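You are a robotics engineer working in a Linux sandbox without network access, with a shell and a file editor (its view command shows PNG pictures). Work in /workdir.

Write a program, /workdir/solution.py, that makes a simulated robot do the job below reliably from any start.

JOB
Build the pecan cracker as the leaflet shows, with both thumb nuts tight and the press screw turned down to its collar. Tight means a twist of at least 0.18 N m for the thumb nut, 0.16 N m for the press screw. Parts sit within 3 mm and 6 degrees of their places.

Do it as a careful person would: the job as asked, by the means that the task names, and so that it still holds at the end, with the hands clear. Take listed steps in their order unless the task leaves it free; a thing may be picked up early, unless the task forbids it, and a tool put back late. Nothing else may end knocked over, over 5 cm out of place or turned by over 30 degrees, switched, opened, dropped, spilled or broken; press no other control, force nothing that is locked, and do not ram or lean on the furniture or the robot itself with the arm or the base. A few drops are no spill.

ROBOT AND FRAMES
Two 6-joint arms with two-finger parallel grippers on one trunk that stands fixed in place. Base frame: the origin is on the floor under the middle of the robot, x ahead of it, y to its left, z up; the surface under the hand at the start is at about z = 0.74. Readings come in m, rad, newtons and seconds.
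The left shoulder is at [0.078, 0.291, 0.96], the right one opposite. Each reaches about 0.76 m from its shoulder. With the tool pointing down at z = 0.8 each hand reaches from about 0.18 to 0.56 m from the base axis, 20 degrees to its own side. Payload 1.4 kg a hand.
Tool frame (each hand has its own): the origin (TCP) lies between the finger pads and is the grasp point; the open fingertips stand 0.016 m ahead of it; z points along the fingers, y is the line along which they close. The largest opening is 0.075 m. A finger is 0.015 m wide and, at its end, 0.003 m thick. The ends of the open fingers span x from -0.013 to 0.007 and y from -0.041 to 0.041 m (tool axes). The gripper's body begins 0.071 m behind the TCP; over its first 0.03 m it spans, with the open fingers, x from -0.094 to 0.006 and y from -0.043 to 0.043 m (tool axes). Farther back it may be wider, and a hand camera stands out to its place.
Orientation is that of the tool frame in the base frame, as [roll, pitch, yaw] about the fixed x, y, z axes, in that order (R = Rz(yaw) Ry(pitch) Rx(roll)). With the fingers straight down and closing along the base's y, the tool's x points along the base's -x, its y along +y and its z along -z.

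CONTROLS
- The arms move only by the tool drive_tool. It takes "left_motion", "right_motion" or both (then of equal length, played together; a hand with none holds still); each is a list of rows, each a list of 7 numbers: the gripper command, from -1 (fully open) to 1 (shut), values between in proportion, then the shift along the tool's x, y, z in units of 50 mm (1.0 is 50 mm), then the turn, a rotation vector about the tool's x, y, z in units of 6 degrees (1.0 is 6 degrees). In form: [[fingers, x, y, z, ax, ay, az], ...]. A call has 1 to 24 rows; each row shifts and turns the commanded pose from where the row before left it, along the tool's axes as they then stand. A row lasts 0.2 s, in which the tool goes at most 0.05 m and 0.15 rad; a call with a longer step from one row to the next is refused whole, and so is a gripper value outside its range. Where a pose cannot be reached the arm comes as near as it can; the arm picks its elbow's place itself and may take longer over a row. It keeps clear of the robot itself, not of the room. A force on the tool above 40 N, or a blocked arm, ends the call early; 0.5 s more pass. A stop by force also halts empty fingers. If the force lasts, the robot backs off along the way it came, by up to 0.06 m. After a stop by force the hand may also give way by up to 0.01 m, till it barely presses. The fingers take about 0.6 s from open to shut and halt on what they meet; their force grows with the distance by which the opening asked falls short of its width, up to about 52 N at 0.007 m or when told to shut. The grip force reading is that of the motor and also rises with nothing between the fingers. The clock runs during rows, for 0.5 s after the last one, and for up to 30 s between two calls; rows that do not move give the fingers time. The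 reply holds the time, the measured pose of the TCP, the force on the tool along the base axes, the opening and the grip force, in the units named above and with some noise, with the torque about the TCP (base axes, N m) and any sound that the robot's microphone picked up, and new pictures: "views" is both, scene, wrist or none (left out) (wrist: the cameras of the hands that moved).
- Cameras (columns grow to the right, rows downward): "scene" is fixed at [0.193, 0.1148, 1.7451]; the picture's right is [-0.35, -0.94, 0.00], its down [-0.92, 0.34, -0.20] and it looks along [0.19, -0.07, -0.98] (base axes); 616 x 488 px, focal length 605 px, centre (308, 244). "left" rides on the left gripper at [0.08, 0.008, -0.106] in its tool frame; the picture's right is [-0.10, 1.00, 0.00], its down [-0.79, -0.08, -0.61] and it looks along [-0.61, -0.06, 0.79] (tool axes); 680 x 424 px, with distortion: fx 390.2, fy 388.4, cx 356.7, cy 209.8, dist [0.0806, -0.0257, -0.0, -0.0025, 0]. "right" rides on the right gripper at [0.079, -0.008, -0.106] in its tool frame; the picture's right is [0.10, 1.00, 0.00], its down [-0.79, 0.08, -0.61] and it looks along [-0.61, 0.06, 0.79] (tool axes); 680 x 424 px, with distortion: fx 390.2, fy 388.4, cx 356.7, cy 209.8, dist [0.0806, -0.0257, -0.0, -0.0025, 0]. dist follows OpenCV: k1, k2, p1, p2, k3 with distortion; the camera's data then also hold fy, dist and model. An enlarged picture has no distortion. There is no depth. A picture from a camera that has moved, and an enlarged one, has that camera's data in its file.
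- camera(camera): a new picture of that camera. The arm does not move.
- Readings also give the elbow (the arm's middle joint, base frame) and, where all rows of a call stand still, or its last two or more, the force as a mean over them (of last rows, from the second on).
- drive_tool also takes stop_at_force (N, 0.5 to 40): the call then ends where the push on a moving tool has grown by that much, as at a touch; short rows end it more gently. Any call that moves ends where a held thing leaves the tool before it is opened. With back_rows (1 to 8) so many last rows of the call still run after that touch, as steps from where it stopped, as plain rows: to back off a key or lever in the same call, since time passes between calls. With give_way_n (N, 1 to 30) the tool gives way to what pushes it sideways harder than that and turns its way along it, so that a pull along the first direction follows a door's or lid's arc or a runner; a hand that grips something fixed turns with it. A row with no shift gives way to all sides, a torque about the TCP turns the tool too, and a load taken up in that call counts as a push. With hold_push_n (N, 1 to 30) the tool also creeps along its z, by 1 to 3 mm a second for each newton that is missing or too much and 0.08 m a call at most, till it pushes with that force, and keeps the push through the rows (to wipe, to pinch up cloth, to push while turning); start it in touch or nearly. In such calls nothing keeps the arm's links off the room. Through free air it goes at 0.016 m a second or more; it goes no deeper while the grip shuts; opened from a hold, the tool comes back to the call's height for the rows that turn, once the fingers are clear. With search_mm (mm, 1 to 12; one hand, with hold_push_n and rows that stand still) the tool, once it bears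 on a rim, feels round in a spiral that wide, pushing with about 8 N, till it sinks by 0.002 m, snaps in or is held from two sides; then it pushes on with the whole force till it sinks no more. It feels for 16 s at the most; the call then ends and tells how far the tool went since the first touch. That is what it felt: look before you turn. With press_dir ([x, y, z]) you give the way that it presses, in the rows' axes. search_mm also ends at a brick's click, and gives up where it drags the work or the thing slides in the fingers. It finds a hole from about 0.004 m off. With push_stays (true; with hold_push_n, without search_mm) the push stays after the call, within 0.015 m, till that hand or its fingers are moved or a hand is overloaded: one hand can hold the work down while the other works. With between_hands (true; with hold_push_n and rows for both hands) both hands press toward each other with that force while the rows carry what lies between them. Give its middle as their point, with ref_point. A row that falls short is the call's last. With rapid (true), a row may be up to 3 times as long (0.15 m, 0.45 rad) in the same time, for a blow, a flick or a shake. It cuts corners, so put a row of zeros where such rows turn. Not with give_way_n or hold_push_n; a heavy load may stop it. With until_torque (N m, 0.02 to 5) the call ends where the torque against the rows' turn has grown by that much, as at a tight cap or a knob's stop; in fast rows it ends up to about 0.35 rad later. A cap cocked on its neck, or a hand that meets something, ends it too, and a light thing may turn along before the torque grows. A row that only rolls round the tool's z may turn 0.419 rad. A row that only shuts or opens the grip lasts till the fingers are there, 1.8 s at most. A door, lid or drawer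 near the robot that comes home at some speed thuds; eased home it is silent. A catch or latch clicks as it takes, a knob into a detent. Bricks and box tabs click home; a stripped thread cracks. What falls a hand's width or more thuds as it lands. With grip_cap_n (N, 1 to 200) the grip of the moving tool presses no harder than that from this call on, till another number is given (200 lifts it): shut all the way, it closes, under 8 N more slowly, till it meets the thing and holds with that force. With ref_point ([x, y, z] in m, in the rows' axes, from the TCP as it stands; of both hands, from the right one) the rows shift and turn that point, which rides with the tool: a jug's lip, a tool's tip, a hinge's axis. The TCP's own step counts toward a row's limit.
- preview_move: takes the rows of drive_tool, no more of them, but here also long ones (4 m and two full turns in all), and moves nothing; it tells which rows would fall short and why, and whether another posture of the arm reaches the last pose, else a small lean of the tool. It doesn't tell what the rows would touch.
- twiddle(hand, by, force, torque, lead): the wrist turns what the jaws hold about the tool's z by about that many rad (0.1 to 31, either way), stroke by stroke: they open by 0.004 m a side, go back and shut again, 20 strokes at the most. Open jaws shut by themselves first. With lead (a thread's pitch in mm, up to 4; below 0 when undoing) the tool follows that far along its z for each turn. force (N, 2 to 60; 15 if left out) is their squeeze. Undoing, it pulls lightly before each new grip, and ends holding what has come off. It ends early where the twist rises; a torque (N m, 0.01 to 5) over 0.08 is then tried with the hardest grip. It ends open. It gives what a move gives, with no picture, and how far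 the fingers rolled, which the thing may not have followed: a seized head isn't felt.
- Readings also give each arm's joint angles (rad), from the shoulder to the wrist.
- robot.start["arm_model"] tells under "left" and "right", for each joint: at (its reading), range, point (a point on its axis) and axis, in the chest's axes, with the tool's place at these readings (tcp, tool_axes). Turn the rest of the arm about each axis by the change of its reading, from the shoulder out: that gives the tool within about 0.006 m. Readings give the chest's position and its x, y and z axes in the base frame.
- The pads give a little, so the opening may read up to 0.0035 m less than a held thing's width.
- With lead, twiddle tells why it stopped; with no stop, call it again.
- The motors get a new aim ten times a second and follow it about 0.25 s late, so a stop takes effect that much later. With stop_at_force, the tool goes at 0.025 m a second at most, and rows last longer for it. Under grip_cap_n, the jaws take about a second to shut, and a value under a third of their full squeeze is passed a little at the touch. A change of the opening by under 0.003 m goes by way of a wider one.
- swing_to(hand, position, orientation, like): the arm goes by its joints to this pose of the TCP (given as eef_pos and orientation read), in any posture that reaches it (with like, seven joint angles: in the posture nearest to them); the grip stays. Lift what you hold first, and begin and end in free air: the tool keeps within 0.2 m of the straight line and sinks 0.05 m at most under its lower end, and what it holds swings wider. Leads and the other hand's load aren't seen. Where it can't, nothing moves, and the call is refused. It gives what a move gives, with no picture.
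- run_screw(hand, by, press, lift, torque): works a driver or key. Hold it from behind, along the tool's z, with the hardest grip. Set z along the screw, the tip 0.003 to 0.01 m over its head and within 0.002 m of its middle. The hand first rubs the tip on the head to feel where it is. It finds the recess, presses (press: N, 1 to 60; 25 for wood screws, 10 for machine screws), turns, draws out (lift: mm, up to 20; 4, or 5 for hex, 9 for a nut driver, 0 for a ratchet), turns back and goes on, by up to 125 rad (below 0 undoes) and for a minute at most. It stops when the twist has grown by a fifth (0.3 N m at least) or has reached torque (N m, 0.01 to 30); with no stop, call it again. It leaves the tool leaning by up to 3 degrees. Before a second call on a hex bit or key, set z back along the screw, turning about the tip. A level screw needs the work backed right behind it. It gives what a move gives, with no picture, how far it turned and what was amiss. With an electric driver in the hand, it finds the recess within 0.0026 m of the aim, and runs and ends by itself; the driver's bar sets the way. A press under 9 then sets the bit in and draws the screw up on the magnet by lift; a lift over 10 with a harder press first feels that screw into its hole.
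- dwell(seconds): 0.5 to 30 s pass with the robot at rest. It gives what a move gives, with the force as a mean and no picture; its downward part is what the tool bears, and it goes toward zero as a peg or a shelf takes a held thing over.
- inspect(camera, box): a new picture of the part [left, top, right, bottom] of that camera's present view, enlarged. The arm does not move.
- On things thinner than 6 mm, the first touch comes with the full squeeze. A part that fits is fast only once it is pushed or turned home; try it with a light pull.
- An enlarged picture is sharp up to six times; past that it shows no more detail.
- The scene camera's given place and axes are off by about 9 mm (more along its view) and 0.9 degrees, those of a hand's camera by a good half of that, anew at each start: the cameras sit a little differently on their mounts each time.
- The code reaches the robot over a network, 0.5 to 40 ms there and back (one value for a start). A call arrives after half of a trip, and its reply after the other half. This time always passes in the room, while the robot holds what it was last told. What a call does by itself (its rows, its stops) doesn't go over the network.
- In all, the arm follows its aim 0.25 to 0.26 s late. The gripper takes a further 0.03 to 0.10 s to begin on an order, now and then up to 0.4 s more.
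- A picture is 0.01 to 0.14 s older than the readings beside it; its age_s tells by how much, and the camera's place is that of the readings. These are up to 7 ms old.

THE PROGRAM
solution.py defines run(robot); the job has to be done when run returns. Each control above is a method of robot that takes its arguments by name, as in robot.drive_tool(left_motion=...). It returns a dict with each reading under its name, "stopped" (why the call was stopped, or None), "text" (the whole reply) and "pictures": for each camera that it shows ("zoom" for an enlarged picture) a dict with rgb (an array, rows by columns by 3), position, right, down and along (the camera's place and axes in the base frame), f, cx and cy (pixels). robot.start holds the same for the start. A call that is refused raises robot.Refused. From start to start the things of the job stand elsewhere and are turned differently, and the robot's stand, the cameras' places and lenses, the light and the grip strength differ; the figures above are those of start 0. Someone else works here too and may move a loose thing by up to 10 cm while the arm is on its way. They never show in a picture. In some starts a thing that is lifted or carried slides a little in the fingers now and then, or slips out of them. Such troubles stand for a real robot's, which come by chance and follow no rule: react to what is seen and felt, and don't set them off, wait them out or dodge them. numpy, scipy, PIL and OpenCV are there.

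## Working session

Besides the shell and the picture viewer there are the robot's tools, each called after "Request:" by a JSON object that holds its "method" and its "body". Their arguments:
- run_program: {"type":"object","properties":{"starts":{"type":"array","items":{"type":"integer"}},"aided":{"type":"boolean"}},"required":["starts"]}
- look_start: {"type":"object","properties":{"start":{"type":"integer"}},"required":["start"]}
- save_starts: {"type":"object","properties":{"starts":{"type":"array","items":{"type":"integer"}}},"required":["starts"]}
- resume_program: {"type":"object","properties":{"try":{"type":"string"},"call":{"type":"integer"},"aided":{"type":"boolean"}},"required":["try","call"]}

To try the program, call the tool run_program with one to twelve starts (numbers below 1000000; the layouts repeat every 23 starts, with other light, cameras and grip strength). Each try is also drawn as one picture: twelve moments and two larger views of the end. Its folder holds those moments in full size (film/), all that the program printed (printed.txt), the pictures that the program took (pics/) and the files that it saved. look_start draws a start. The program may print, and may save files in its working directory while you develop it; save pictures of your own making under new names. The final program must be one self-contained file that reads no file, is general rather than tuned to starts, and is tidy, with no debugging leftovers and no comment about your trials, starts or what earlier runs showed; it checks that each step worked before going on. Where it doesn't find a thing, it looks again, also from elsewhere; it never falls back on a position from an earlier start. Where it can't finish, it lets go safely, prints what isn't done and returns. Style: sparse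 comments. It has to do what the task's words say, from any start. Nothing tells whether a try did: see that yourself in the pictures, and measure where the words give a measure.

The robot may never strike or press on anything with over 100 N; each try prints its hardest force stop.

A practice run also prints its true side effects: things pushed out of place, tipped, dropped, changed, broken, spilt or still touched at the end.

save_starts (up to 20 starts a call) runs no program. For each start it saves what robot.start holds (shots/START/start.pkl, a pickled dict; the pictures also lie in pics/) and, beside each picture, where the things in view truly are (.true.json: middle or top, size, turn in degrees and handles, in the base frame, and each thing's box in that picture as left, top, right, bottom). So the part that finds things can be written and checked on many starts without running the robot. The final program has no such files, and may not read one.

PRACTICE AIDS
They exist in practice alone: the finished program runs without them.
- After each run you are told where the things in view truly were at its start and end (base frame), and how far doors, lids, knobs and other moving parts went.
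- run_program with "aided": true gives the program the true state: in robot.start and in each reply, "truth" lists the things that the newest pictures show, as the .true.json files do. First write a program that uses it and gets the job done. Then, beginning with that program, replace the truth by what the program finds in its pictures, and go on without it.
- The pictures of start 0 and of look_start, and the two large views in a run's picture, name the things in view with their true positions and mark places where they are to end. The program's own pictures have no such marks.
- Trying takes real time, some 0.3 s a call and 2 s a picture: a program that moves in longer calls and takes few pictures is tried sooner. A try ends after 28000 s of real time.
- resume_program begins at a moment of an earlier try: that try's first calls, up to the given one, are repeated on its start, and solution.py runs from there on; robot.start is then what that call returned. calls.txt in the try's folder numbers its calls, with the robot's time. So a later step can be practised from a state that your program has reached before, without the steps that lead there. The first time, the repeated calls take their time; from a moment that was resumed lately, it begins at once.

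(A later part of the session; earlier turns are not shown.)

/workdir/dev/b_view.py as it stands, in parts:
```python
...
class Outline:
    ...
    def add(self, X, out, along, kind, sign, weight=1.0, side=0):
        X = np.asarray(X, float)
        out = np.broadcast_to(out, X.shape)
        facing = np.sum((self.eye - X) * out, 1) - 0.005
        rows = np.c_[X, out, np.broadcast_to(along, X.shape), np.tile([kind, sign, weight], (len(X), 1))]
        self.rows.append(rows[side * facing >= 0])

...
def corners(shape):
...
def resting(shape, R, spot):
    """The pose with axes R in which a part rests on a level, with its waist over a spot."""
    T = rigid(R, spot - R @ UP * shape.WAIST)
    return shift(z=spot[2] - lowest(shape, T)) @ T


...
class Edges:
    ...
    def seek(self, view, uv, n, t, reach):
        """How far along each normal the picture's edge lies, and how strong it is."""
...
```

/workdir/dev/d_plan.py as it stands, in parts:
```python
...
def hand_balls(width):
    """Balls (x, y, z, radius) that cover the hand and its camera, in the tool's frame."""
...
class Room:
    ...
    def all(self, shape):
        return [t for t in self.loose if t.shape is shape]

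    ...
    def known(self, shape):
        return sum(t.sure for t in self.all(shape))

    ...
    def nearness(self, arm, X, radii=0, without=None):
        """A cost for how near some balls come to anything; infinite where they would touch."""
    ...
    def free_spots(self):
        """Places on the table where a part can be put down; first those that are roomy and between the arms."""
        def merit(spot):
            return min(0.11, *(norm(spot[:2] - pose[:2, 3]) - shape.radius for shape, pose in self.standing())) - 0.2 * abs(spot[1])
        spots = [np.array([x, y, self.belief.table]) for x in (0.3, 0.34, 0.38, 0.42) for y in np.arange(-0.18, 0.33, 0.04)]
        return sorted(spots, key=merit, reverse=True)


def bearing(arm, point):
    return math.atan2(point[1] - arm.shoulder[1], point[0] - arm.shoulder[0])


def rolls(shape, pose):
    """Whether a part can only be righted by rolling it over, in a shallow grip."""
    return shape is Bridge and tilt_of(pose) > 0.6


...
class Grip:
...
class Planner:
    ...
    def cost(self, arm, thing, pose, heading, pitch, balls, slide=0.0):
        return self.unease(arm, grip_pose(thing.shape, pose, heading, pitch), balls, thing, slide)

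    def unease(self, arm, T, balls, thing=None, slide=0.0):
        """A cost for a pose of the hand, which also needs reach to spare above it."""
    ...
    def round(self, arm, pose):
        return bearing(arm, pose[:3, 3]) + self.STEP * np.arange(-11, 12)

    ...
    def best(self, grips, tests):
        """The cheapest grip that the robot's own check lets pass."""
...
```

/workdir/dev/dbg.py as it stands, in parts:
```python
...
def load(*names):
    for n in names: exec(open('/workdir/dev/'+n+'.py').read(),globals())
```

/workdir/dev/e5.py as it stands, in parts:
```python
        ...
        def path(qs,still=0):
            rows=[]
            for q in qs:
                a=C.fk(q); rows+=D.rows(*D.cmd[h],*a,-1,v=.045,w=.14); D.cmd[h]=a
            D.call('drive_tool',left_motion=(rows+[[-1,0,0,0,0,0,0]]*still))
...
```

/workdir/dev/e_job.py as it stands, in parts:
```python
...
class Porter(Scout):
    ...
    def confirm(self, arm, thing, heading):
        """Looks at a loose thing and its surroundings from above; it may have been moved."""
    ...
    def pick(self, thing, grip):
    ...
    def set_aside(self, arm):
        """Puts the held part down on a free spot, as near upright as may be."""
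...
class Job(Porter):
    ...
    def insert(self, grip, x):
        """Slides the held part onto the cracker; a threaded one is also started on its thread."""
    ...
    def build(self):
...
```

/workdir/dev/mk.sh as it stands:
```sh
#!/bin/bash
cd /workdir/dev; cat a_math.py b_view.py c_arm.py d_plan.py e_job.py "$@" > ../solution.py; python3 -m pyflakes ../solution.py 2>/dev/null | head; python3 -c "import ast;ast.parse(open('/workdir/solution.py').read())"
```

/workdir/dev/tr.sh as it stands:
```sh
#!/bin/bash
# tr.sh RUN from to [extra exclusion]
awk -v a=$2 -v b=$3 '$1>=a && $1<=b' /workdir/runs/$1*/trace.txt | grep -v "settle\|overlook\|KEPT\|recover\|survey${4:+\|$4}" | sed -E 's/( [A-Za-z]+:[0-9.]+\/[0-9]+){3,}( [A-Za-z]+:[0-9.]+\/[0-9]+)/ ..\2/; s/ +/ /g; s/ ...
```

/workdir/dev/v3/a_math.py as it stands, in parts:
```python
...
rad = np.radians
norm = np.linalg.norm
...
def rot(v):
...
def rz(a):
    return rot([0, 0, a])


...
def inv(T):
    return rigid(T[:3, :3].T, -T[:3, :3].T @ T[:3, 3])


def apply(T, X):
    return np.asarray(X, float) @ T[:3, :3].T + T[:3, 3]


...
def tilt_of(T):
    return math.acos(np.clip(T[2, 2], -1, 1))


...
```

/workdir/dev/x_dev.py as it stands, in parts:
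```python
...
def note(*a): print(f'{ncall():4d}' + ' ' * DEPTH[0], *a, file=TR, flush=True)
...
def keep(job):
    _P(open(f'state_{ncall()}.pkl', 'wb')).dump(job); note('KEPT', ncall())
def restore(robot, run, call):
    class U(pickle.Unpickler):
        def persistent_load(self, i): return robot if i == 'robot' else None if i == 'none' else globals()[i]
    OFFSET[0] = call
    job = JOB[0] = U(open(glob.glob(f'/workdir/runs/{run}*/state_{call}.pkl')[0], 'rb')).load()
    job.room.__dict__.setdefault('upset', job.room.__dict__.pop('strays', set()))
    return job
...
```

```bash
cd /workdir; sed -n 1,330p dev/b_view.py
```

```text
# ---------------------------------------------------------------- pictures

RED, WARM, YELLOW, LIGHT, ANY = range(5)


def tints(rgb):
    """Three hues that do not change in shadow, and the brightness."""
    r, g, b = rgb[..., 0], rgb[..., 1], rgb[..., 2]
    total = r + g + b + 15
    return np.stack([(r - g) / total, (r - b) / total, (g - b) / total, 0.25 * np.log(total)], -1)


def disc(n):
    return cv2.getStructuringElement(cv2.MORPH_ELLIPSE, (n, n))


def grow(mask, n):
    return cv2.dilate(mask.astype(np.uint8), disc(n)) > 0


def closed(mask, n):
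    return ~grow(~grow(mask, n), n)


def opened(mask, n):
    return grow(~grow(~mask, n), n)


class View:
    """One picture with its lens; `stated` is the camera's pose as the robot reads it."""

    def __init__(self, picture):
        self.img = picture['rgb'].astype(np.float32)
        self.h, self.w = self.img.shape[:2]
        self.f = np.array([picture['f'], picture.get('fy', picture['f'])])
        self.c = np.array([picture['cx'], picture['cy']]) - 0.5
        self.dist = np.array(picture.get('dist', np.zeros(5)), float)
        u, _, v = np.linalg.svd(np.array([picture['right'], picture['down'], picture['along']]).T)
        self.stated = rigid(u @ v, picture['position'])
        self.blockers = []

    def project(self, X):
        X = np.asarray(X, float)
        z = np.maximum(X[..., 2], 1e-3)
        x, y = X[..., 0] / z, X[..., 1] / z
        k1, k2, p1, p2, _ = self.dist
        r = np.minimum(x * x + y * y, 1.8)
        k = 1 + k1 * r + k2 * r * r
        return np.stack([x * k + 2 * p1 * x * y + p2 * (r + 2 * x * x),
                         y * k + p1 * (r + 2 * y * y) + 2 * p2 * x * y], -1) * self.f + self.c

    def rays(self, uv):
        uv = np.asarray(uv, float)
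        X = np.concatenate([(uv - self.c) / self.f, np.ones(uv.shape[:-1] + (1,))], -1)
        for _ in range(6):
            X[..., :2] += (uv - self.project(X)) / self.f
        return X

    def inside(self, uv, border=3):
        return np.all((uv >= border) & (uv <= np.array([self.w, self.h]) - 1 - border), -1)

    def grid(self, corner=(0, 0), size=None, step=1):
        w, h = (self.w, self.h) if size is None else size
        return np.stack(np.meshgrid(np.arange(0, w, step), np.arange(0, h, step)), -1) + corner

    def hidden(self, grid, pad, depth=1.0):
        """The pixels of a grid that are covered by blockers nearer than a depth."""
        coarse = grid[::4, ::4] + 1.5
        X, mask = depth * self.rays(coarse).reshape(-1, 3), np.zeros(coarse.shape[:2], np.uint8)
        for shape, pose in self.blockers:
            for solid in shape.solids:
                mask |= crosses(apply(inv(pose), X), inv(pose)[:3, 3], solid, pad).reshape(mask.shape)
        return cv2.resize(mask, grid.shape[1::-1], interpolation=cv2.INTER_NEAREST) > 0

    def sample(self, uv, img=None):
        uv = uv.astype(np.float32)
        return cv2.remap(self.img if img is None else img, uv[..., 0], uv[..., 1],
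                         cv2.INTER_LINEAR, borderMode=cv2.BORDER_REPLICATE)


# ---------------------------------------------------------------- shapes of the parts

def arc(centre, r, n, start=0.0, end=2 * np.pi):
    a = start + (end - start) * (np.arange(n) + 0.5) / n
    out = np.c_[np.cos(a), np.sin(a), np.zeros(n)]
    return np.asarray(centre) + np.reshape(r, (-1, 1)) * out, out


def segment(a, b, n):
    return np.asarray(a) + np.outer((np.arange(n) + 0.5) / n, np.subtract(b, a))


class Outline:
    """Points on the edges that a shape shows to an eye, with the colour step to expect outward."""

    def __init__(self, eye, fine):
        self.eye, self.fine, self.rows = eye, fine, []

    def add(self, X, out, along, kind, sign, weight=1.0, side=0):
        X = np.asarray(X, float)
        out = np.broadcast_to(out, X.shape)
        facing = np.sum((self.eye - X) * out, 1) - 0.005
        rows = np.c_[X, out, np.broadcast_to(along, X.shape), np.tile([kind, sign, weight], (len(X), 1))]
        self.rows.append(rows[side * facing >= 0])

    def level(self, X, out, kind, sign, weight=1.0, side=0):
        """A level edge; `side` keeps only its near (1) or its far half (-1), as it is for an eye above it."""
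        self.add(X, out, np.cross(UP, out), kind, sign, weight, side * np.sign(self.eye[2] - X[:, 2]))

    def ring(self, centre, r, n, *how, **more):
        self.level(*arc(centre, r, n), *how, **more)

    def lobed(self, r, swell, lobes, ends, n, *how):
        """The silhouette of an upright prism with a wavy rim; its two ends have a height and a rounding."""
        a = 2 * np.pi * (np.arange(n) + 0.5) / n
        r, slope = r + swell * np.cos(lobes * a), -lobes * swell * np.sin(lobes * a)
        X, radial = arc(np.zeros(3), r, n)
        out = radial * r[:, None] - np.cross(UP, radial) * slope[:, None]
        out /= norm(out, axis=1, keepdims=True)
        for (z, rounding), end in zip(ends, (-1, 1)):
            sight = (self.eye - X - z * UP) / norm(self.eye - X - z * UP, axis=1, keepdims=True)
            facing, side = np.sum(sight * out, 1), -end * np.sign(self.eye[2] - z)
            clear = (side * facing > -0.03) & (side * np.sum(sight * radial, 1) > -0.03)
            tangent = np.arctan2(np.abs(facing), np.abs(sight[:, 2]))[:, None]
            rim = X + z * UP + rounding * (radial * (np.cos(tangent) - 1) - end * UP * (1 - np.sin(tangent)))
            self.level(rim[clear], out[clear], *how)
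        if norm(self.eye[:2]) > abs(self.eye[2]):
            (z0, a), (z1, b) = ends
            across = (X - self.eye) @ np.cross(UP, self.eye) / ((X - self.eye)[:, :2] @ self.eye[:2])
            for k in (across.argmin(), across.argmax()):
                self.add(segment(X[k] + (z0 + a) * UP, X[k] + (z1 - b) * UP, n // 8), radial[k], UP, *how)

    def flanks(self, centre, r, z0, z1, n, *how):
        d = self.eye[:2] - centre[:2]
        if norm(d) > 2 * r:
            for s in (-1, 1):
                out = rz(math.atan2(d[1], d[0]) + s * math.acos(r / norm(d)))[:, 0]
                foot = np.r_[centre[:2], 0] + r * out
                self.add(segment(foot + z0 * UP, foot + z1 * UP, n), out, UP, *how)

    def rectangle(self, a, b, corner, z, n, *how, **more):
        for s in (-1, 1):
            self.level(segment([corner - a, s * b, z], [a - corner, s * b, z], n), [0, s, 0], *how, **more)
            self.level(segment([s * a, corner - b, z], [s * a, b - corner, z], max(6, int(n * b / a))),
                       [s, 0, 0], *how, **more)
        for k, (sx, sy) in enumerate([(1, 1), (-1, 1), (-1, -1), (1, -1)] if corner else []):
            self.level(*arc([sx * (a - corner), sy * (b - corner), z], corner, 6, k * np.pi / 2, (k + 1) * np.pi / 2),
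                       *how, **more)


def box(a, b, z0, z1, x=0.0):
    return np.array([[1, 0, 0, x + a], [-1, 0, 0, a - x], [0, 1, 0, b], [0, -1, 0, b], [0, 0, 1, z1], [0, 0, -1, -z0]]), None


def can(r, z0, z1, x=0.0):
    return np.array([[0, 0, 1, z1], [0, 0, -1, -z0]]), (x, r)


def crosses(X, eye, solid, pad):
    """Which lines from X to the eye pass through a solid: half spaces, and for a can an upright tube."""
    planes, tube = solid
    d = eye - X
    rate = d @ planes[:, :3].T
    t = (planes[:, 3] + pad - X @ planes[:, :3].T) / np.where(np.abs(rate) < 1e-9, 1e-9, rate)
    t0, t1 = np.where(rate <= -1e-9, t, 0).max(1).clip(0), np.where(rate > -1e-9, t, 1).min(1).clip(None, 1)
    if tube is None:
        return t1 > t0
    o = X[:, :2] - [tube[0], 0]
    t = np.clip(-np.sum(o * d[:, :2], 1) / (np.sum(d[:, :2] ** 2, 1) + 1e-12), t0, t1)
    return (t1 > t0) & (norm(o + t[:, None] * d[:, :2], axis=1) < tube[1] + pad)


def distance(X, solid):
    """About how far points lie outside a solid."""
    planes, tube = solid
    out = X @ planes[:, :3].T - planes[:, 3]
    if tube is not None:
        out = np.c_[out, np.hypot(X[:, 0] - tube[0], X[:, 1]) - tube[1]]
    return norm(out.clip(0), axis=1) + out.max(1).clip(None, 0)


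@functools.lru_cache(None)
def corners(shape):
    points = []
    for planes, tube in shape.solids:
        for z in (planes[-2, 3], -planes[-1, 3]):
            points += (list(arc([tube[0], 0, z], tube[1], 16)[0]) if tube else
                       list(itertools.product(np.linspace(planes[0, 3], -planes[1, 3], 7), planes[2:4, 3] * [1, -1], [z])))
    return np.array(points)


def lowest(shape, pose):
    return apply(pose, corners(shape))[:, 2].min()


def highest(shape, pose):
    return apply(pose, corners(shape))[:, 2].max()


def waist(shape, pose):
    return apply(pose, shape.WAIST * UP)


def resting(shape, R, spot):
    """The pose with axes R in which a part rests on a level, with its waist over a spot."""
    T = rigid(R, spot - R @ UP * shape.WAIST)
    return shift(z=spot[2] - lowest(shape, T)) @ T


class Fingers:
    """The gripper as its own camera sees it, in the tool's frame."""
    END = 0.016

    def __init__(self, width):
        self.solids = [box(0.05, 0.046, -0.1, -0.059, -0.043)]
        for s in (-1, 1):
            plate = [[1, 0, 0, 0.0065], [0, -s, 0, -width / 2], [0, 0.95 * s, 0.3, 0.95 * width / 2 + 0.0085], [0, 0, -1, 0.06]]
            self.solids += [(np.array(plate + [[0, 0, 1, self.END], [-0.69, 0, 0.72, 0.0165]]), None),
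                            (np.array(plate + [[0, 0, 1, -0.005], [-0.47, 0, 0.88, 0.007]]), None)]

    @staticmethod
    def tips(width):
        return np.array([[0.006, s * (width / 2 + 0.0017), 0.0155] for s in (-1, 1)])


class Base:
    name, radius, height, period, TURNS = 'base', 0.1, 0.117, np.pi, (1, 1)
    WAIST, PLATE, POST, SHOULDER = 0.016, 0.018, 0.06, 0.0905
    solids = [box(0.09, 0.04, 0, 0.016)] + [
        solid for x in (-POST, POST) for solid in (can(0.0075, 0.018, 0.0905, x), can(0.004, 0.09, 0.1165, x))]

    @staticmethod
    def outline(o):
        o.rectangle(0.0945, 0.0435, 0.016, 0.0161, 36, RED, -1, side=-1)
        for x in (-Base.POST, Base.POST):
            c = np.array([x, 0, 0])
            o.ring(c + Base.SHOULDER * UP, 0.0074, 24, WARM, 1)
            o.flanks(c, 0.0038, 0.107, 0.115, 6, WARM, 1)
            o.ring(c + Base.height * UP, 0.003, 14, WARM, 1, side=-1)
            if o.fine:
                o.flanks(c, 0.0074, 0.025, 0.087, 12, ANY, 0, 0.5)
                o.ring(c + 0.0182 * UP, 0.0074, 14, ANY, 0, 0.5, side=1)
        if o.fine:
            o.ring(0.025 * UP, 0.021, 48, LIGHT, -1, 0.7)
            o.ring(0.025 * UP, 0.0159, 40, LIGHT, 1, 0.7)


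# For each loose part: WAIST is the height of its middle and HOLD that of the fingertips on it; WIDTH and OPEN are
# gripper openings; TOUCH, REST and HOME are its heights over the table when it first meets the cracker, when it has
# slid on and when it is home. LIES are the tilts in which it may come to rest, each with a number of directions;
# on the cracker it may also lean.
LEANS = [(30, 8), (150, 8)]


class Cup:
    name, radius, height, period, TURNS = 'anvil cup', 0.014, 0.026, 0, (1, 1)
    WAIST, HOLD, WIDTH, OPEN = 0.013, 0.014, 0.027, 0.046
    TOUCH, REST, HOME, LEAD = 0.025, 0.018, 0.018, 0
    LIES = [(0, 1), (90, 12), (180, 1)]
    solids = [can(0.014, 0, 0.0255)]

    @staticmethod
    def outline(o):
        rounding = 0.0009 * (1 - math.tan(math.atan2(norm(o.eye[:2]), abs(o.eye[2])) / 2)) + 0.00003
        o.ring((0.026 - rounding) * UP, 0.014, 48, YELLOW, -1, side=-1)
        o.ring(rounding * UP, 0.014, 48, YELLOW, -1, side=1)
        o.flanks(np.zeros(3), 0.014, 0.002, 0.024, 12, YELLOW, -1)
        if o.fine:
            o.ring(0.026 * UP, 0.0111, 48, ANY, 0)


class Bridge:
    name, radius, height, period, TURNS = 'bridge', 0.078, 0.024, np.pi, (1, 1)
    WAIST, HOLD, WIDTH, OPEN = 0.012, 0.0175, 0.0283, 0.046
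    TOUCH, REST, HOME, LEAD = 0.1165, 0.0905, 0.0905, 0
    BAR, LIES = 0.016, [(0, 24), (90, 24), (180, 24)]
    solids = [box(0.077, 0.015, 0, BAR), can(0.014, BAR, 0.024)]

    @staticmethod
    def outline(o):
        o.rectangle(0.077, 0.01485, 0, Bridge.BAR, 36, RED, -1, side=-1)
        o.rectangle(0.077, 0.01485, 0, 0.0003, 36, RED, -1, 0.5, side=1)
        o.ring(0.0241 * UP, 0.0146, 36, YELLOW, -1, side=-1)
        for x in (-Base.POST, Base.POST):
            o.ring([x, 0, Bridge.BAR], 0.0047, 20, LIGHT, 1)
        if o.eye[2] < 0:
            for x, r in ((-Base.POST, 0.0047), (0, 0.0075), (Base.POST, 0.0047)):
                o.ring([x, 0, 0], r, 20, ANY, 0)
        if o.fine:
            o.rectangle(0.077, 0.01485, 0, Bridge.BAR, 36, ANY, 0, 0.7, side=1)
            o.ring(0.0241 * UP, 0.0146, 36, ANY, 0, side=1)
            o.ring(0.0241 * UP, 0.008, 28, ANY, 0, 0.7)


class Bush:
    solids = Bridge.solids[1:]


class Nut:
    name, radius, height, period, TURNS = 'thumb nut', 0.014, 0.017, np.pi / 12, (1, 5)
    WAIST, HOLD, WIDTH, OPEN = 0.01, 0.004, 0.0265, 0.046
    TOUCH, REST, HOME, LEAD = 0.117, 0.1135, 0.1065, 0.00125
    LIES = [(0, 1), (90, 12), (180, 1)]
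    solids = [can(0.0132, 0.0038, 0.016), can(0.009, 0, 0.0038)]

    @staticmethod
    def outline(o):
        o.lobed(0.01365, 0.00035, 24, [(0.0038, 0), (0.0161, 0)], 144, YELLOW, -1)
        o.ring(0.017 * UP, 0.00435, 28, ANY, 0, 0.5)
        if o.eye[2] < 0.5 * norm(o.eye[:2]):
            o.ring(np.zeros(3), 0.009, 48, ANY, 0)
            o.ring(np.zeros(3), 0.0053, 28, ANY, 0)
            o.ring(0.0038 * UP, 0.0124, 48, ANY, 0, 0.5)
            o.flanks(np.zeros(3), 0.009, 0.0003, 0.0035, 4, ANY, 0)
        if o.fine:
            o.ring(0.017 * UP, 0.0124, 48, ANY, 0, 0.5)


class Screw:
    name, radius, height, period, TURNS = 'press screw', 0.0235, 0.075, np.pi / 3, (2, 4)
    WAIST, HOLD, WIDTH, OPEN = 0.065, 0.058, 0.045, 0.072
    TOUCH, REST, HOME, LEAD = 0.1155, 0.089, 0.0795, 0.0015
    COLLAR, LIES = 0.036, [(0, 1), (74, 18), (180, 1)]
    solids = [can(0.0205, 0.058, 0.072), can(0.011, COLLAR, 0.058), can(0.005, 0, COLLAR)]

    @staticmethod
    def outline(o):
        o.lobed(0.022, 0.00147, 6, [(0.0577, 0.0012), (0.0741, 0.0039)], 96, LIGHT, 1)
        if o.fine:
```

```bash
cd /workdir; dev/tr.sh 030_start8 186 230 'sight\|trace' | head -50; python3 - <<'E'
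import sys; sys.path.insert(0,'dev')
import pickle
L=pickle.load(open('runs/030_start8/log.pkl','rb'))['log']
last=None
for i,e in enumerate(L):
    for t in e['r'].get('truth',[]):
        if 'bridge' in t['name']:
            k=(tuple(round(c,2) for c in t['centre']),t['tilt'])
            if k!=last and i>150: print(i,t['centre'],t['tilt'],t['yaw'])
            last=k
E
```

```text
 186 TROUBLE the way is out of reach of the left arm
 187 mount Bridge 0
 187 insert Grip(1.8 left p14 take-57 put23 sw0) 0
 191 exam left Bridge:0.83/197 Bridge:0.79/197 OK [453.43 28.91 880.48] d [ 0.08 0.09 -0.06 0.02 -0.13 -0.01] | cracker bridge err [-6.05 -1.84 -0.53] tilt 2 yaw -0.0
 192 TROUBLE the way is out of reach of the left arm
 194 set_aside left
 194 place T[300. 180. 740.] tilt 0
 196 STOPPED drive_tool stopped in row 10 (left hand): the held thing left the tool; the commanded pose is now the measured one
 196 SOUND ['heard: thud']
 197 TROUBLE the left arm was stopped in row 10 (left hand): the held thing left the tool; the commanded pose is now the measured one
 197 mount Bridge 0
 197 insert Grip(1.8 left p14 take-57 put23 sw0) 0
 200 TROUBLE the bridge is not between the fingers
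 202 mount Bridge 0
 202 fetch Bridge T[498. 44. 830.]
 206 exam scene .. Bridge:0.97/90 OK [298.62 181.31 763.63] ax [-0. 0. -1.] 72 | cracker bridge err [-6.39 -2.68 -0.37] tilt 180 yaw -0.1
 207 exam scene .. Bridge:0.88/40 OK [528.39 48.92 763.16] ax [-0. 0. -1.] 249 | anvil cup err [ 23.39 1.92 -19.84] tilt 0 yaw -84.2
 207 confirm left Bridge[528.39 48.92 763.16] -0.492
 211 exam left .. Bridge:0.72/36 OK [498.09 82.63 765.34] ax [-0. 0. -1.] 248 | anvil cup err [ -6.91 35.63 -17.66] tilt 0 yaw -84.2
 211 TROUBLE the bridge is out of reach
 213 mount Bridge 0
 213 fetch Bridge T[498. 44. 830.]
 213 confirm left Bridge[498.09 82.63 765.34] -0.460
 216 exam left .. Bridge:0.72/36 OK [507.27 73.13 762.25] ax [ 0. 0. -1.] 248 | anvil cup err [ 2.27 26.13 -20.75] tilt 0 yaw -84.5
 217 exam left Screw:0.29/174 Screw:0.15/168 NO [ 456.27 -210.34 740.26] d [-4. 25.84 0.75 0.01 0.03 52.67] | oak block err [ 63.29 -86.34 17.76] tilt 0 yaw -15.3
 217 TROUBLE the bridge is out of reach
 220 END 456.6 cpu 177.019891181
170 [0.303, 0.183, 0.779] 1 -133.0
171 [0.3, 0.185, 0.892] 1 -133.0
172 [0.459, 0.029, 0.895] 4 -52.0
176 [0.505, 0.044, 0.89] 3 -53.0
177 [0.499, 0.047, 0.872] 1 -53.0
179 [0.5, 0.047, 0.869] 2 -53.0
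180 [0.499, 0.047, 0.888] 3 -53.0
181 [0.458, 0.031, 0.892] 2 -52.0
185 [0.503, 0.045, 0.887] 3 -53.0
187 [0.46, 0.031, 0.893] 2 -52.0
191 [0.501, 0.046, 0.889] 2 -53.0
192 [0.496, 0.049, 0.878] 1 -53.0
193 [0.496, 0.049, 0.896] 3 -53.0
194 [0.304, 0.184, 0.888] 5 -132.0
195 [0.305, 0.184, 0.752] 180 -87.0
```

```bash
cd /workdir; python3 - <<'E'
import sys; sys.path.insert(0,'dev')
import pickle
for run,c in (('024_start7',132),('025_start6',84),('024_start3',72),('030_start8',196)):
    L=pickle.load(open(f'runs/{run}/log.pkl','rb'))['log']
    print(run, L[c-1]['name'], L[c-1]['r']['stopped'], len(L))
    last={}
    for i,e in enumerate(L[:c+12]):
        for t in e['r'].get('truth',[]):
            if 'centre' not in t: continue
            k=(tuple(round(x,3) for x in t['centre']),t['tilt'])
            if t['name'] in('anvil cup','cracker bridge') and k!=last.get(t['name']) and i>c-6: print('  ',i+1,t['name'],t['centre'],t['tilt'],t['yaw'])
            last[t['name']]=k
E
sed -n 330,580p dev/b_view.py
```

```text
024_start7 drive_tool stopped in row 8 (left hand): the held thing left the tool; the commanded pose is now the measured one 1462
   131 cracker bridge [0.485, 0.356, 0.752] 0 13.0
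   132 cracker bridge [0.479, 0.355, 0.752] 0 12.0
025_start6 drive_tool stopped in row 11 (left hand): the held thing left the tool; the commanded pose is now the measured one 310
   83 anvil cup [0.494, 0.089, 0.895] 1 42.0
   84 anvil cup [0.495, 0.088, 0.775] 28 44.0
024_start3 drive_tool None 1795
   68 anvil cup [0.263, 0.112, 0.753] 0 125.0
030_start8 drive_tool stopped in row 10 (left hand): the held thing left the tool; the commanded pose is now the measured one 220
   192 cracker bridge [0.501, 0.046, 0.889] 2 -53.0
   193 cracker bridge [0.496, 0.049, 0.878] 1 -53.0
   194 cracker bridge [0.496, 0.049, 0.896] 3 -53.0
   195 cracker bridge [0.304, 0.184, 0.888] 5 -132.0
   196 cracker bridge [0.305, 0.184, 0.752] 180 -87.0
        if o.fine:
            o.flanks(np.zeros(3), 0.0049, 0.002, 0.026, 12, ANY, 0, 0.7)
            o.ring(0.0017 * UP, 0.0049, 16, ANY, 0, 0.5, side=1)
            for z in (Screw.COLLAR, 0.0402):
                o.ring(z * UP, 0.0108, 32, ANY, 0, 0.5, side=1)


class Block:
    """A wooden block that is only in the way; it is known by the hole in its top."""
    name, radius, WAIST = 'block', 0.05, 0.04
    solids = [can(0.048, 0, 0.04)]


class Edges:
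    """The visible edge points of some placed shapes, as seen from `eye`, in their common frame."""

    def __init__(self, shapes, eye, fine, blockers=()):
        rows = []
        for i, (shape, pose) in enumerate(shapes):
            o = Outline(apply(inv(pose), eye), fine)
            shape.outline(o)
            r = np.vstack(o.rows)
            r[:, :3], r[:, 3:6], r[:, 6:9] = apply(pose, r[:, :3]), r[:, 3:6] @ pose[:3, :3].T, r[:, 6:9] @ pose[:3, :3].T
            for k, (other, where) in enumerate([*shapes, *blockers]):
                back = inv(where)
                for solid in other.solids:
                    r = r[~crosses(apply(back, r[:, :3]), apply(back, eye), solid, 0.001 if k >= len(shapes) else -0.0005)]
            rows.append(np.c_[r, np.full(len(r), i)])
        r = np.vstack(rows)
        self.X, self.out, self.along = r[:, :3], r[:, 3:6], r[:, 6:9]
        self.kind, self.sign, self.weight, self.owner = r[:, 9].astype(int), r[:, 10], r[:, 11], r[:, 12].astype(int)

    def in_picture(self, view, M):
        P, R = apply(M, self.X), M[:3, :3]
        uv = view.project(P)
        t = view.project(P + 1e-4 * self.along @ R.T) - uv
        t /= norm(t, axis=1, keepdims=True) + 1e-12
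        n = np.c_[t[:, 1], -t[:, 0]]
        n *= np.sign(np.sum(n * (view.project(P + 1e-4 * self.out @ R.T) - uv), 1))[:, None]
        return uv, n, t, view.inside(uv) & (P[:, 2] > 0.02)

    def seek(self, view, uv, n, t, reach):
        """How far along each normal the picture's edge lies, and how strong it is."""
        step = max(0.5, reach / 14)
        k, g = int(np.ceil(reach / step)), max(1, round(1 / step))
        s = np.arange(-k - g, k + g + 1) * step
        line = uv[:, None] + s[None, :, None] * n[:, None]
        c = sum(view.sample(line + a * t[:, None]) for a in (-1.5, 0, 1.5)) / 3
        F, s, i = tints(c), s[g:-g], np.arange(len(uv))
        sharp = norm(c[:, 2 * g:] - c[:, :-2 * g], axis=2) / (c.sum(2).mean(1, keepdims=True) + 15)
        signed = (F[:, 2 * g:] - F[:, :-2 * g])[i, :, np.minimum(self.kind, LIGHT)] * self.sign[:, None]
        v = np.where((self.kind == ANY)[:, None], sharp, signed)
        peak = np.zeros(v.shape, bool)
        peak[:, 1:-1] = (v[:, 1:-1] >= v[:, :-2]) & (v[:, 1:-1] > v[:, 2:])
        j = np.clip(np.argmax(np.where(peak, v * np.exp(-(s / reach) ** 2), 0), 1), 1, len(s) - 2)
        a, b, c = v[i, j - 1], v[i, j], v[i, j + 1]
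        off = s[j] + step * np.clip(0.5 * (a - c) / np.minimum(a - 2 * b + c, -1e-9), -0.5, 0.5)
        return off, np.where(peak[i, j], b, 0)


class Fit:
    """Lays the shapes' edges on a picture. M is their pose in the camera's frame."""

    def __init__(self, view, M, shapes, spread, reaches, prior=None):
        self.spread, self.prior = spread, M if prior is None else prior
        stiff = np.diag(1 / np.square(spread))
        for reach in reaches:
            near = [(shape, inv(M) @ pose) for shape, pose in view.blockers]
            edges = Edges(shapes, inv(M)[:3, 3], reach <= 3, near)
            if len(edges.X) < 6:
                self.M, self.score, self.seen, self.info = M, 0.0, 0, np.zeros((6, 6))
                return
            uv, n, t, ok = edges.in_picture(view, M)
            off, strength = edges.seek(view, uv, n, t, reach)
            found, target = ok & (strength > 0.012), uv + off[:, None] * n
            trust, c = found * edges.weight * np.clip(strength / 0.04, 0, 1), max(0.5, reach / 4)
            for power in (1, 1, 2, 2):
                P = apply(M, edges.X)
                uv = view.project(P)
                miss = np.sum((target - uv) * n, 1)
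                pull = np.stack([np.sum((view.project(P + 1e-5 * a) - uv) * n, 1) / 1e-5 for a in M[:3, :3].T], 1)
                J = np.c_[pull, np.cross(edges.X, pull)]
                w = trust / (1 + (miss / c) ** 2) ** power / (2 * c) ** 2
                self.info = J.T @ (J * w[:, None])
                M = M @ twist(np.linalg.solve(self.info + stiff, J.T @ (w * miss) - stiff @ untwist(inv(self.prior) @ M)))
        self.M, self.uv, self.ok, self.seen = M, uv, ok, int(ok.sum())
        self.hit = found & (np.abs(miss) < max(1, 0.00025 * view.f[0] / norm(M[:3, 3])))
        self.score = self.hit.sum() / max(self.seen, 1)

    def merit(self):
        """The score, lessened where few edge points show."""
        return self.score * min(self.seen / 45, 1)

    def evidence(self):
        """Edge points that are there, less those that are missing."""
        return self.seen * (2 * self.score - 1)


def slide(view, M, shapes, span, blur):
    """Slides the shapes over the picture to where their edges fit best."""
    edges = Edges(shapes, inv(M)[:3, 3], False)
    uv, n, _, _ = edges.in_picture(view, M)
    steps, margin = np.arange(-span, span + 1, blur), span + 3 * blur
    corner, end = np.clip([uv.min(0) - margin, uv.max(0) + margin], 0, [view.w - 8, view.h - 8]).astype(int)
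    grid = view.grid(corner, end - corner + 8)
    F, clear = cv2.GaussianBlur(tints(view.sample(grid)), (0, 0), blur), ~view.hidden(grid, 0, M[2, 3])[..., None]
    slopes = [np.pad(cv2.Sobel(F, -1, *d, scale=blur / 8) * clear, ((1, 1), (1, 1), (0, 0))) for d in ((1, 0), (0, 1))]
    moves = np.stack(np.meshgrid(steps, steps), -1).reshape(-1, 1, 2)
    at = np.clip(np.round(uv).astype(int) - corner + moves + 1, 0, end - corner + 9)
    gx, gy = (g[at[..., 1], at[..., 0], np.minimum(edges.kind, LIGHT)] for g in slopes)
    score = np.clip((gx * n[:, 0] + gy * n[:, 1]) * edges.sign, 0, 0.04) @ edges.weight
    a, b = view.rays(uv.mean(0) + [(0, 0), moves[np.argmax(score), 0]])
    return rigid(rot(np.cross(a, b) / norm(a) / norm(b))) @ M


def match(view, shape, M, spread, reaches, span=0.0, prior=None, turns=1):
    """The best fit of one shape; with a span (in m) it is first slid over its level."""
    spread, shapes, fits = np.r_[spread[:5], spread[5] if shape.period else 0.001], [(shape, np.eye(4))], []
    for k in range(turns):
        turn = rigid(rz(shape.period * k / turns))
        start = M @ turn
        if span:
            centre = apply(start, shape.height / 2 * UP)
            pixels = int(np.clip(span * view.f[0] / centre[2], 8, 90))
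            slid = apply(slide(view, start, shapes, pixels, 2 + pixels // 50), shape.height / 2 * UP)
            start = shift(*slid * (centre @ view.stated[2, :3]) / (slid @ view.stated[2, :3]) - centre) @ start
        fits.append(Fit(view, start, shapes, spread, reaches, None if prior is None else prior @ turn))
    return max(fits, key=Fit.merit)


def refine(zoom, rough):
    """The best close fit, given some rough ones. A middling one is tried again from beside it."""
    best = {}
    for x, y in ((0, 0), (0, 1), (0, -1), (1, 0), (-1, 0)):
        for shape, fit in rough:
            fit = match(zoom, shape, shift(0.003 * x, 0.003 * y) @ fit.M, fit.spread, (12, 8, 5, 3, 3), 0, fit.prior, shape.TURNS[1])
            best[shape] = max(fit, best.get(shape, fit), key=Fit.evidence)
        shape = max(best, key=lambda s: best[s].merit())
        if not 0.25 < best[shape].score < 0.75:
            break
    return shape, best[shape]


def in_line(eye, point, z):
    return eye + (point - eye) * (z - eye[2]) / (point[2] - eye[2])


def lies(shape, kinds, eye, point, level):
    """The poses in which a part may rest on a level so that an eye sees its waist in line with a point."""
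    for tilt, ways in kinds:
        for way in np.arange(ways) * 2 * np.pi / ways:
            pose = resting(shape, rz(way) @ rot([rad(tilt), 0, 0]), level * UP)
            yield shift(*in_line(eye, point, waist(shape, pose)[2]) - waist(shape, pose)) @ pose


def blobs(mask, wood, seen, share=0.55):
    """The pixels of each patch of a mask that has wood for most of its surroundings."""
    count, labels, stats, _ = cv2.connectedComponentsWithStats(mask.astype(np.uint8))
    for k in range(1, count):
        x, y, w, h, area = stats[k]
        if area >= 10:
            n = 2 * int(np.clip(0.15 * math.sqrt(area), 2, 10)) + 1
            left, top = max(x - 2 * n, 0), max(y - 2 * n, 0)
            at = slice(top, y + h + 2 * n), slice(left, x + w + 2 * n)
            patch = labels[at] == k
            around = grow(patch, 2 * n + 1) & ~grow(patch, n) & seen[at]
            if np.sum(around & wood[at]) > share * around.sum():
                yield np.argwhere(patch)[:, ::-1] + [left, top]


class Colours:
    """Sorts a picture's pixels by how they differ from the table's wood."""

    def __init__(self, view, camera, table):
        self.view, self.camera, self.table = view, camera, table
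        F, self.seen = tints(cv2.GaussianBlur(view.img, (0, 0), 0.7)), ~view.hidden(view.grid(), 0.003)
        X = self.ground(view.grid(step=4), 0)
        near = (np.abs(X[..., 0] - 0.42) < 0.22) & (np.abs(X[..., 1] - 0.1) < 0.4)
        sample = F[::4, ::4][near & self.seen[::4, ::4] & (F[::4, ::4, YELLOW] > 0.05) & (F[::4, ::4, LIGHT] > 1.35)]
        if len(sample) < 100:
            sample, self.seen = F[0], np.zeros_like(self.seen)
        usual = np.median(sample, 0)
        red, _, yellow, light = np.moveaxis(F - usual, -1, 0)
        grey = F[..., WARM] < 0.6 * usual[WARM]
        self.paint = (red > 0.11) & (yellow < 0.01) & self.seen
        self.brass = ((yellow > 0.075) & (light > -0.3) | (red < -0.035) & (light > 0.03) & (F[..., YELLOW] > 0.05)) & self.seen
        self.dark = (light < -0.08) & grey & self.seen
        self.pit = (light < cv2.medianBlur((100 + 100 * light).astype(np.uint8), 41) / 100 - 1.14) & self.seen
        self.pale = (light > -0.08) & (F[..., WARM] < 0.4 * usual[WARM]) & self.seen
        self.wood = ~grey & (light > -0.25) & ~self.paint & self.seen

    def ground(self, uv, z):
        rays, eye = self.view.rays(uv) @ self.camera[:3, :3].T, self.camera[:3, 3]
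        return eye + rays * ((self.table + z - eye[2]) / np.minimum(rays[..., 2:], -0.05))

    def at(self, mask, X):
        """The mask's values at points of the room."""
        P = apply(inv(self.camera), X)
        uv = self.view.project(P)
        u, v = np.moveaxis(np.clip(uv, 0, [self.view.w - 1, self.view.h - 1]).astype(int), -1, 0)
        return mask[v, u] & self.view.inside(uv) & (P[..., 2] > 0.05)

    def sized(self, uv, z):
        """The foot and the radius of a round thing that shows these pixels at a height."""
        place = self.ground(uv.mean(0), z)
        P = apply(inv(self.camera), place)
        return place - z * UP, math.sqrt(len(uv) / np.pi * P[2] / norm(P)) * P[2] / self.view.f[0]

    def suspects(self, strays=()):
        """Where the picture has the colours of a part: the shapes that it may be, and a first guess of the pose.
        Strays may also lie on the cracker."""
        found, brass = [], closed(self.brass, 5)
        for uv in blobs(closed(self.paint | self.brass, 9), self.wood, self.seen):
            if self.sized(uv, 0.016)[1] > 0.022 and self.paint[uv[:, 1], uv[:, 0]].mean() > 0.4:
                middle, sides, angle = cv2.minAreaRect(self.ground(uv[::3], 0.016)[:, :2].astype(np.float32))
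                yaw = rad(angle) + np.pi / 2 * (sides[1] > sides[0])
                found.append(([Base] if min(sides) > 0.065 else [Bridge], rigid(rz(yaw), (*middle, self.table))))
                brass[uv[:, 1], uv[:, 0]] &= min(sides) > 0.05
        plain = self.wood & ~grow(self.paint | self.brass | self.dark & ~self.pit, 5)
        for mask, shapes, z, least, most in (
                (brass, [Cup, Nut] + [Bridge] * (Bridge in strays), 0.011, 0.0095, 0.022),
                (opened(closed(self.dark, 5), 7), [Screw], 0.066, 0.012, 0.03),
                (self.pit, [Block], 0.04, 0.0038, 0.0068)):
            around, share, length = (plain, 0.95, 0.85) if Block in shapes else (self.wood, 0.55, 1.25)
            if set(shapes) & set(strays):
                around, least, most = self.wood | self.paint, 0.75 * least, 1.6 * most
            for uv in blobs(mask, around, self.seen, share):
                place, radius = self.sized(uv, z)
                if least < radius < most and norm(uv - uv.mean(0), axis=1).max() < length * math.sqrt(len(uv)):
                    found.append((shapes, shift(*place)))
        return [(shapes, T) for shapes, T in found if 0.16 < T[0, 3] < 0.78 and abs(T[1, 3]) < 0.58]


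def fingertips(views, expected):
    """The pixels of the fingertips, from pictures with different backgrounds."""
    img, tips = np.percentile([v.img[..., 0] for v in views], 75, axis=0).astype(np.float32), []
    for u, v in expected.astype(int):
        window = img[v - 50:v + 70, u - 60:u + 60]
        dark = cv2.morphologyEx((window < 0.55 * np.percentile(window, 80)).astype(np.uint8), cv2.MORPH_OPEN, disc(3))
        labels = cv2.connectedComponents(dark)[1]
        ys, xs = np.nonzero(labels == 1 + np.argmax(np.bincount(labels[-10:].ravel(), minlength=2)[1:]))
        if not len(ys):
            return None
        x, y = int(xs[ys < ys.min() + 3].mean() + u - 60), int(ys.min() + v - 50)
        patch = cv2.resize(cv2.getRectSubPix(img, (25, 21), (x, y + 2)), None, fx=8, fy=8, interpolation=cv2.INTER_CUBIC)
        ys, xs = np.nonzero(patch <= (np.median(patch[:40]) + np.percentile(patch, 3)) / 2)
        tips.append([(xs[ys < ys.min() + 24].mean() + 0.5) / 8 - 12.5 + x, ys.min() / 8 - 8.5 + y])
    return np.array(tips)
```

```bash
cd /workdir/dev; cat > y_upend.py <<'E'

# turns a part over on purpose, to practise the recovery
def upend(job, shape, want, spot=None):
    room, pl = job.room, job.planner
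    for _ in range(4):
        job.seek(lambda: room.known(shape))
        thing = room.all(shape)[0]
        arm = min(job.arms, key=lambda a: norm(a.shoulder - thing.pose[:2, 3]))
        thing = job.confirm(arm, thing, bearing(arm, thing.middle))
        if not thing: continue
        note('UPEND at', np.degrees(tilt_of(thing.pose)))
        if abs(tilt_of(thing.pose) - want) < 0.3: break
        pose, grips = thing.pose, []
        for arm, pitch in itertools.product(job.arms, rad(np.arange(-32, 49, 8))):
            for heading in pl.round(arm, pose):
                ahead, across = rz(heading)[:, :2].T
                skew = abs(ahead @ pose[:3, 0]) if shape is Bridge else abs(across @ pose[:3, 2])
                if shape is Bridge and tilt_of(pose) > .6: skew = abs(across @ pose[:3, 0])
                swing = pitch + rad(32) if ahead @ pose[:3, 2] > 0.3 else rad(55) - pitch
                if skew < 0.35:
                    c = pl.cost(arm, thing, pose, heading, pitch, hand_balls(shape.OPEN)) + (skew / .1) ** 2
                    grips.append(Grip(c + (4 * pitch ** 2 if rolls(shape, pose) else 15 * max(1.5 - swing, 0)), arm, pitch, heading, heading))
        g = pl.best(grips, lambda g: [(shape, pose, (g.take,))])
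        job.pick(thing, g)
        arm = g.arm
        tool, balls = arm.pose(), hand_balls(arm.width + 0.008)
        held, spots = tool @ arm.hold, room.free_spots()[:5]
        axis = held[:3, 0] if shape is Bridge else tool[:3, 1]
        for R in sorted((rot(a * axis) @ held[:3, :3] for a in rad(np.arange(-100, 101, 5))), key=lambda R: abs(tilt_of(R) - want)):
            places = [resting(shape, rz(a) @ R, s) for s in spots for a in rad(np.arange(0, 360, 20))]
            costs = [pl.unease(arm, p @ inv(arm.hold), balls) for p in places]
            costs = [c + 3 * room.nearness(arm, apply(p, corners(shape))) if c < np.inf else c for c, p in zip(costs, places)]
            if min(costs) < np.inf: break
        place = places[np.argmin(costs)]
        note('UPEND to', np.degrees(tilt_of(place)))
        pl.place_aside = lambda arm: place
        job.set_aside(arm)
        del pl.place_aside
    room.loose = [t for t in room.loose if t is not thing]
    room.upset.add(shape)
    note('UPENDED'); keep(job)
E
cat > e19.py <<'E'
def run(robot):
    job = restore(robot, '025_start0', 123); job.todo = job.todo[:1]
    try: upend(job, Bridge, np.pi)
    except Exception: note(traceback.format_exc())
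    job.build()
E
./mk.sh x_dev.py y_upend.py e19.py; grep -n "KEPT" ../runs/025_start0/trace.txt | head -5
```

```text
47:  55  KEPT 55
60:  69  KEPT 69
77:  93  KEPT 93
101: 123  KEPT 123
114: 139  KEPT 139
```

Request:
{"method": "resume_program", "body": {"try": "025_start0", "call": 123, "aided": true}}

```text
start 0: the program ran to its end; ended at 688 s after 232 calls; force stops 0; side effects: none; picture: runs/033_start0/film.png
truly, at the start (base frame, m): cracker base middle [0.471, 0.098, 0.798], turned -101.0 degrees; anvil cup middle [0.337, 0.141, 0.753], turned 105.0 degrees; cracker bridge middle [0.448, 0.326, 0.752], turned 106.0 degrees; thumb nut middle [0.237, -0.135, 0.748], turned -167.0 degrees; thumb nut middle [0.29, -0.171, 0.748], turned -50.0 degrees; press screw middle [0.28, -0.006, 0.777], turned 147.0 degrees; oak block middle [0.405, -0.19, 0.76], turned -90.0 degrees; cracker leaflet middle [0.709, 0.162, 0.873], turned -96.0 degrees
truly, at the end (base frame, m): cracker base middle [0.471, 0.098, 0.798], turned -101.0 degrees; anvil cup middle [0.47, 0.098, 0.771], turned 40.0 degrees; cracker bridge middle [0.471, 0.098, 0.843], turned -102.0 degrees; thumb nut middle [0.237, -0.135, 0.748], turned -167.0 degrees; thumb nut middle [0.29, -0.171, 0.748], turned -50.0 degrees; press screw middle [0.28, -0.006, 0.777], turned 147.0 degrees; oak block middle [0.405, -0.19, 0.76], turned -90.0 degrees
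```

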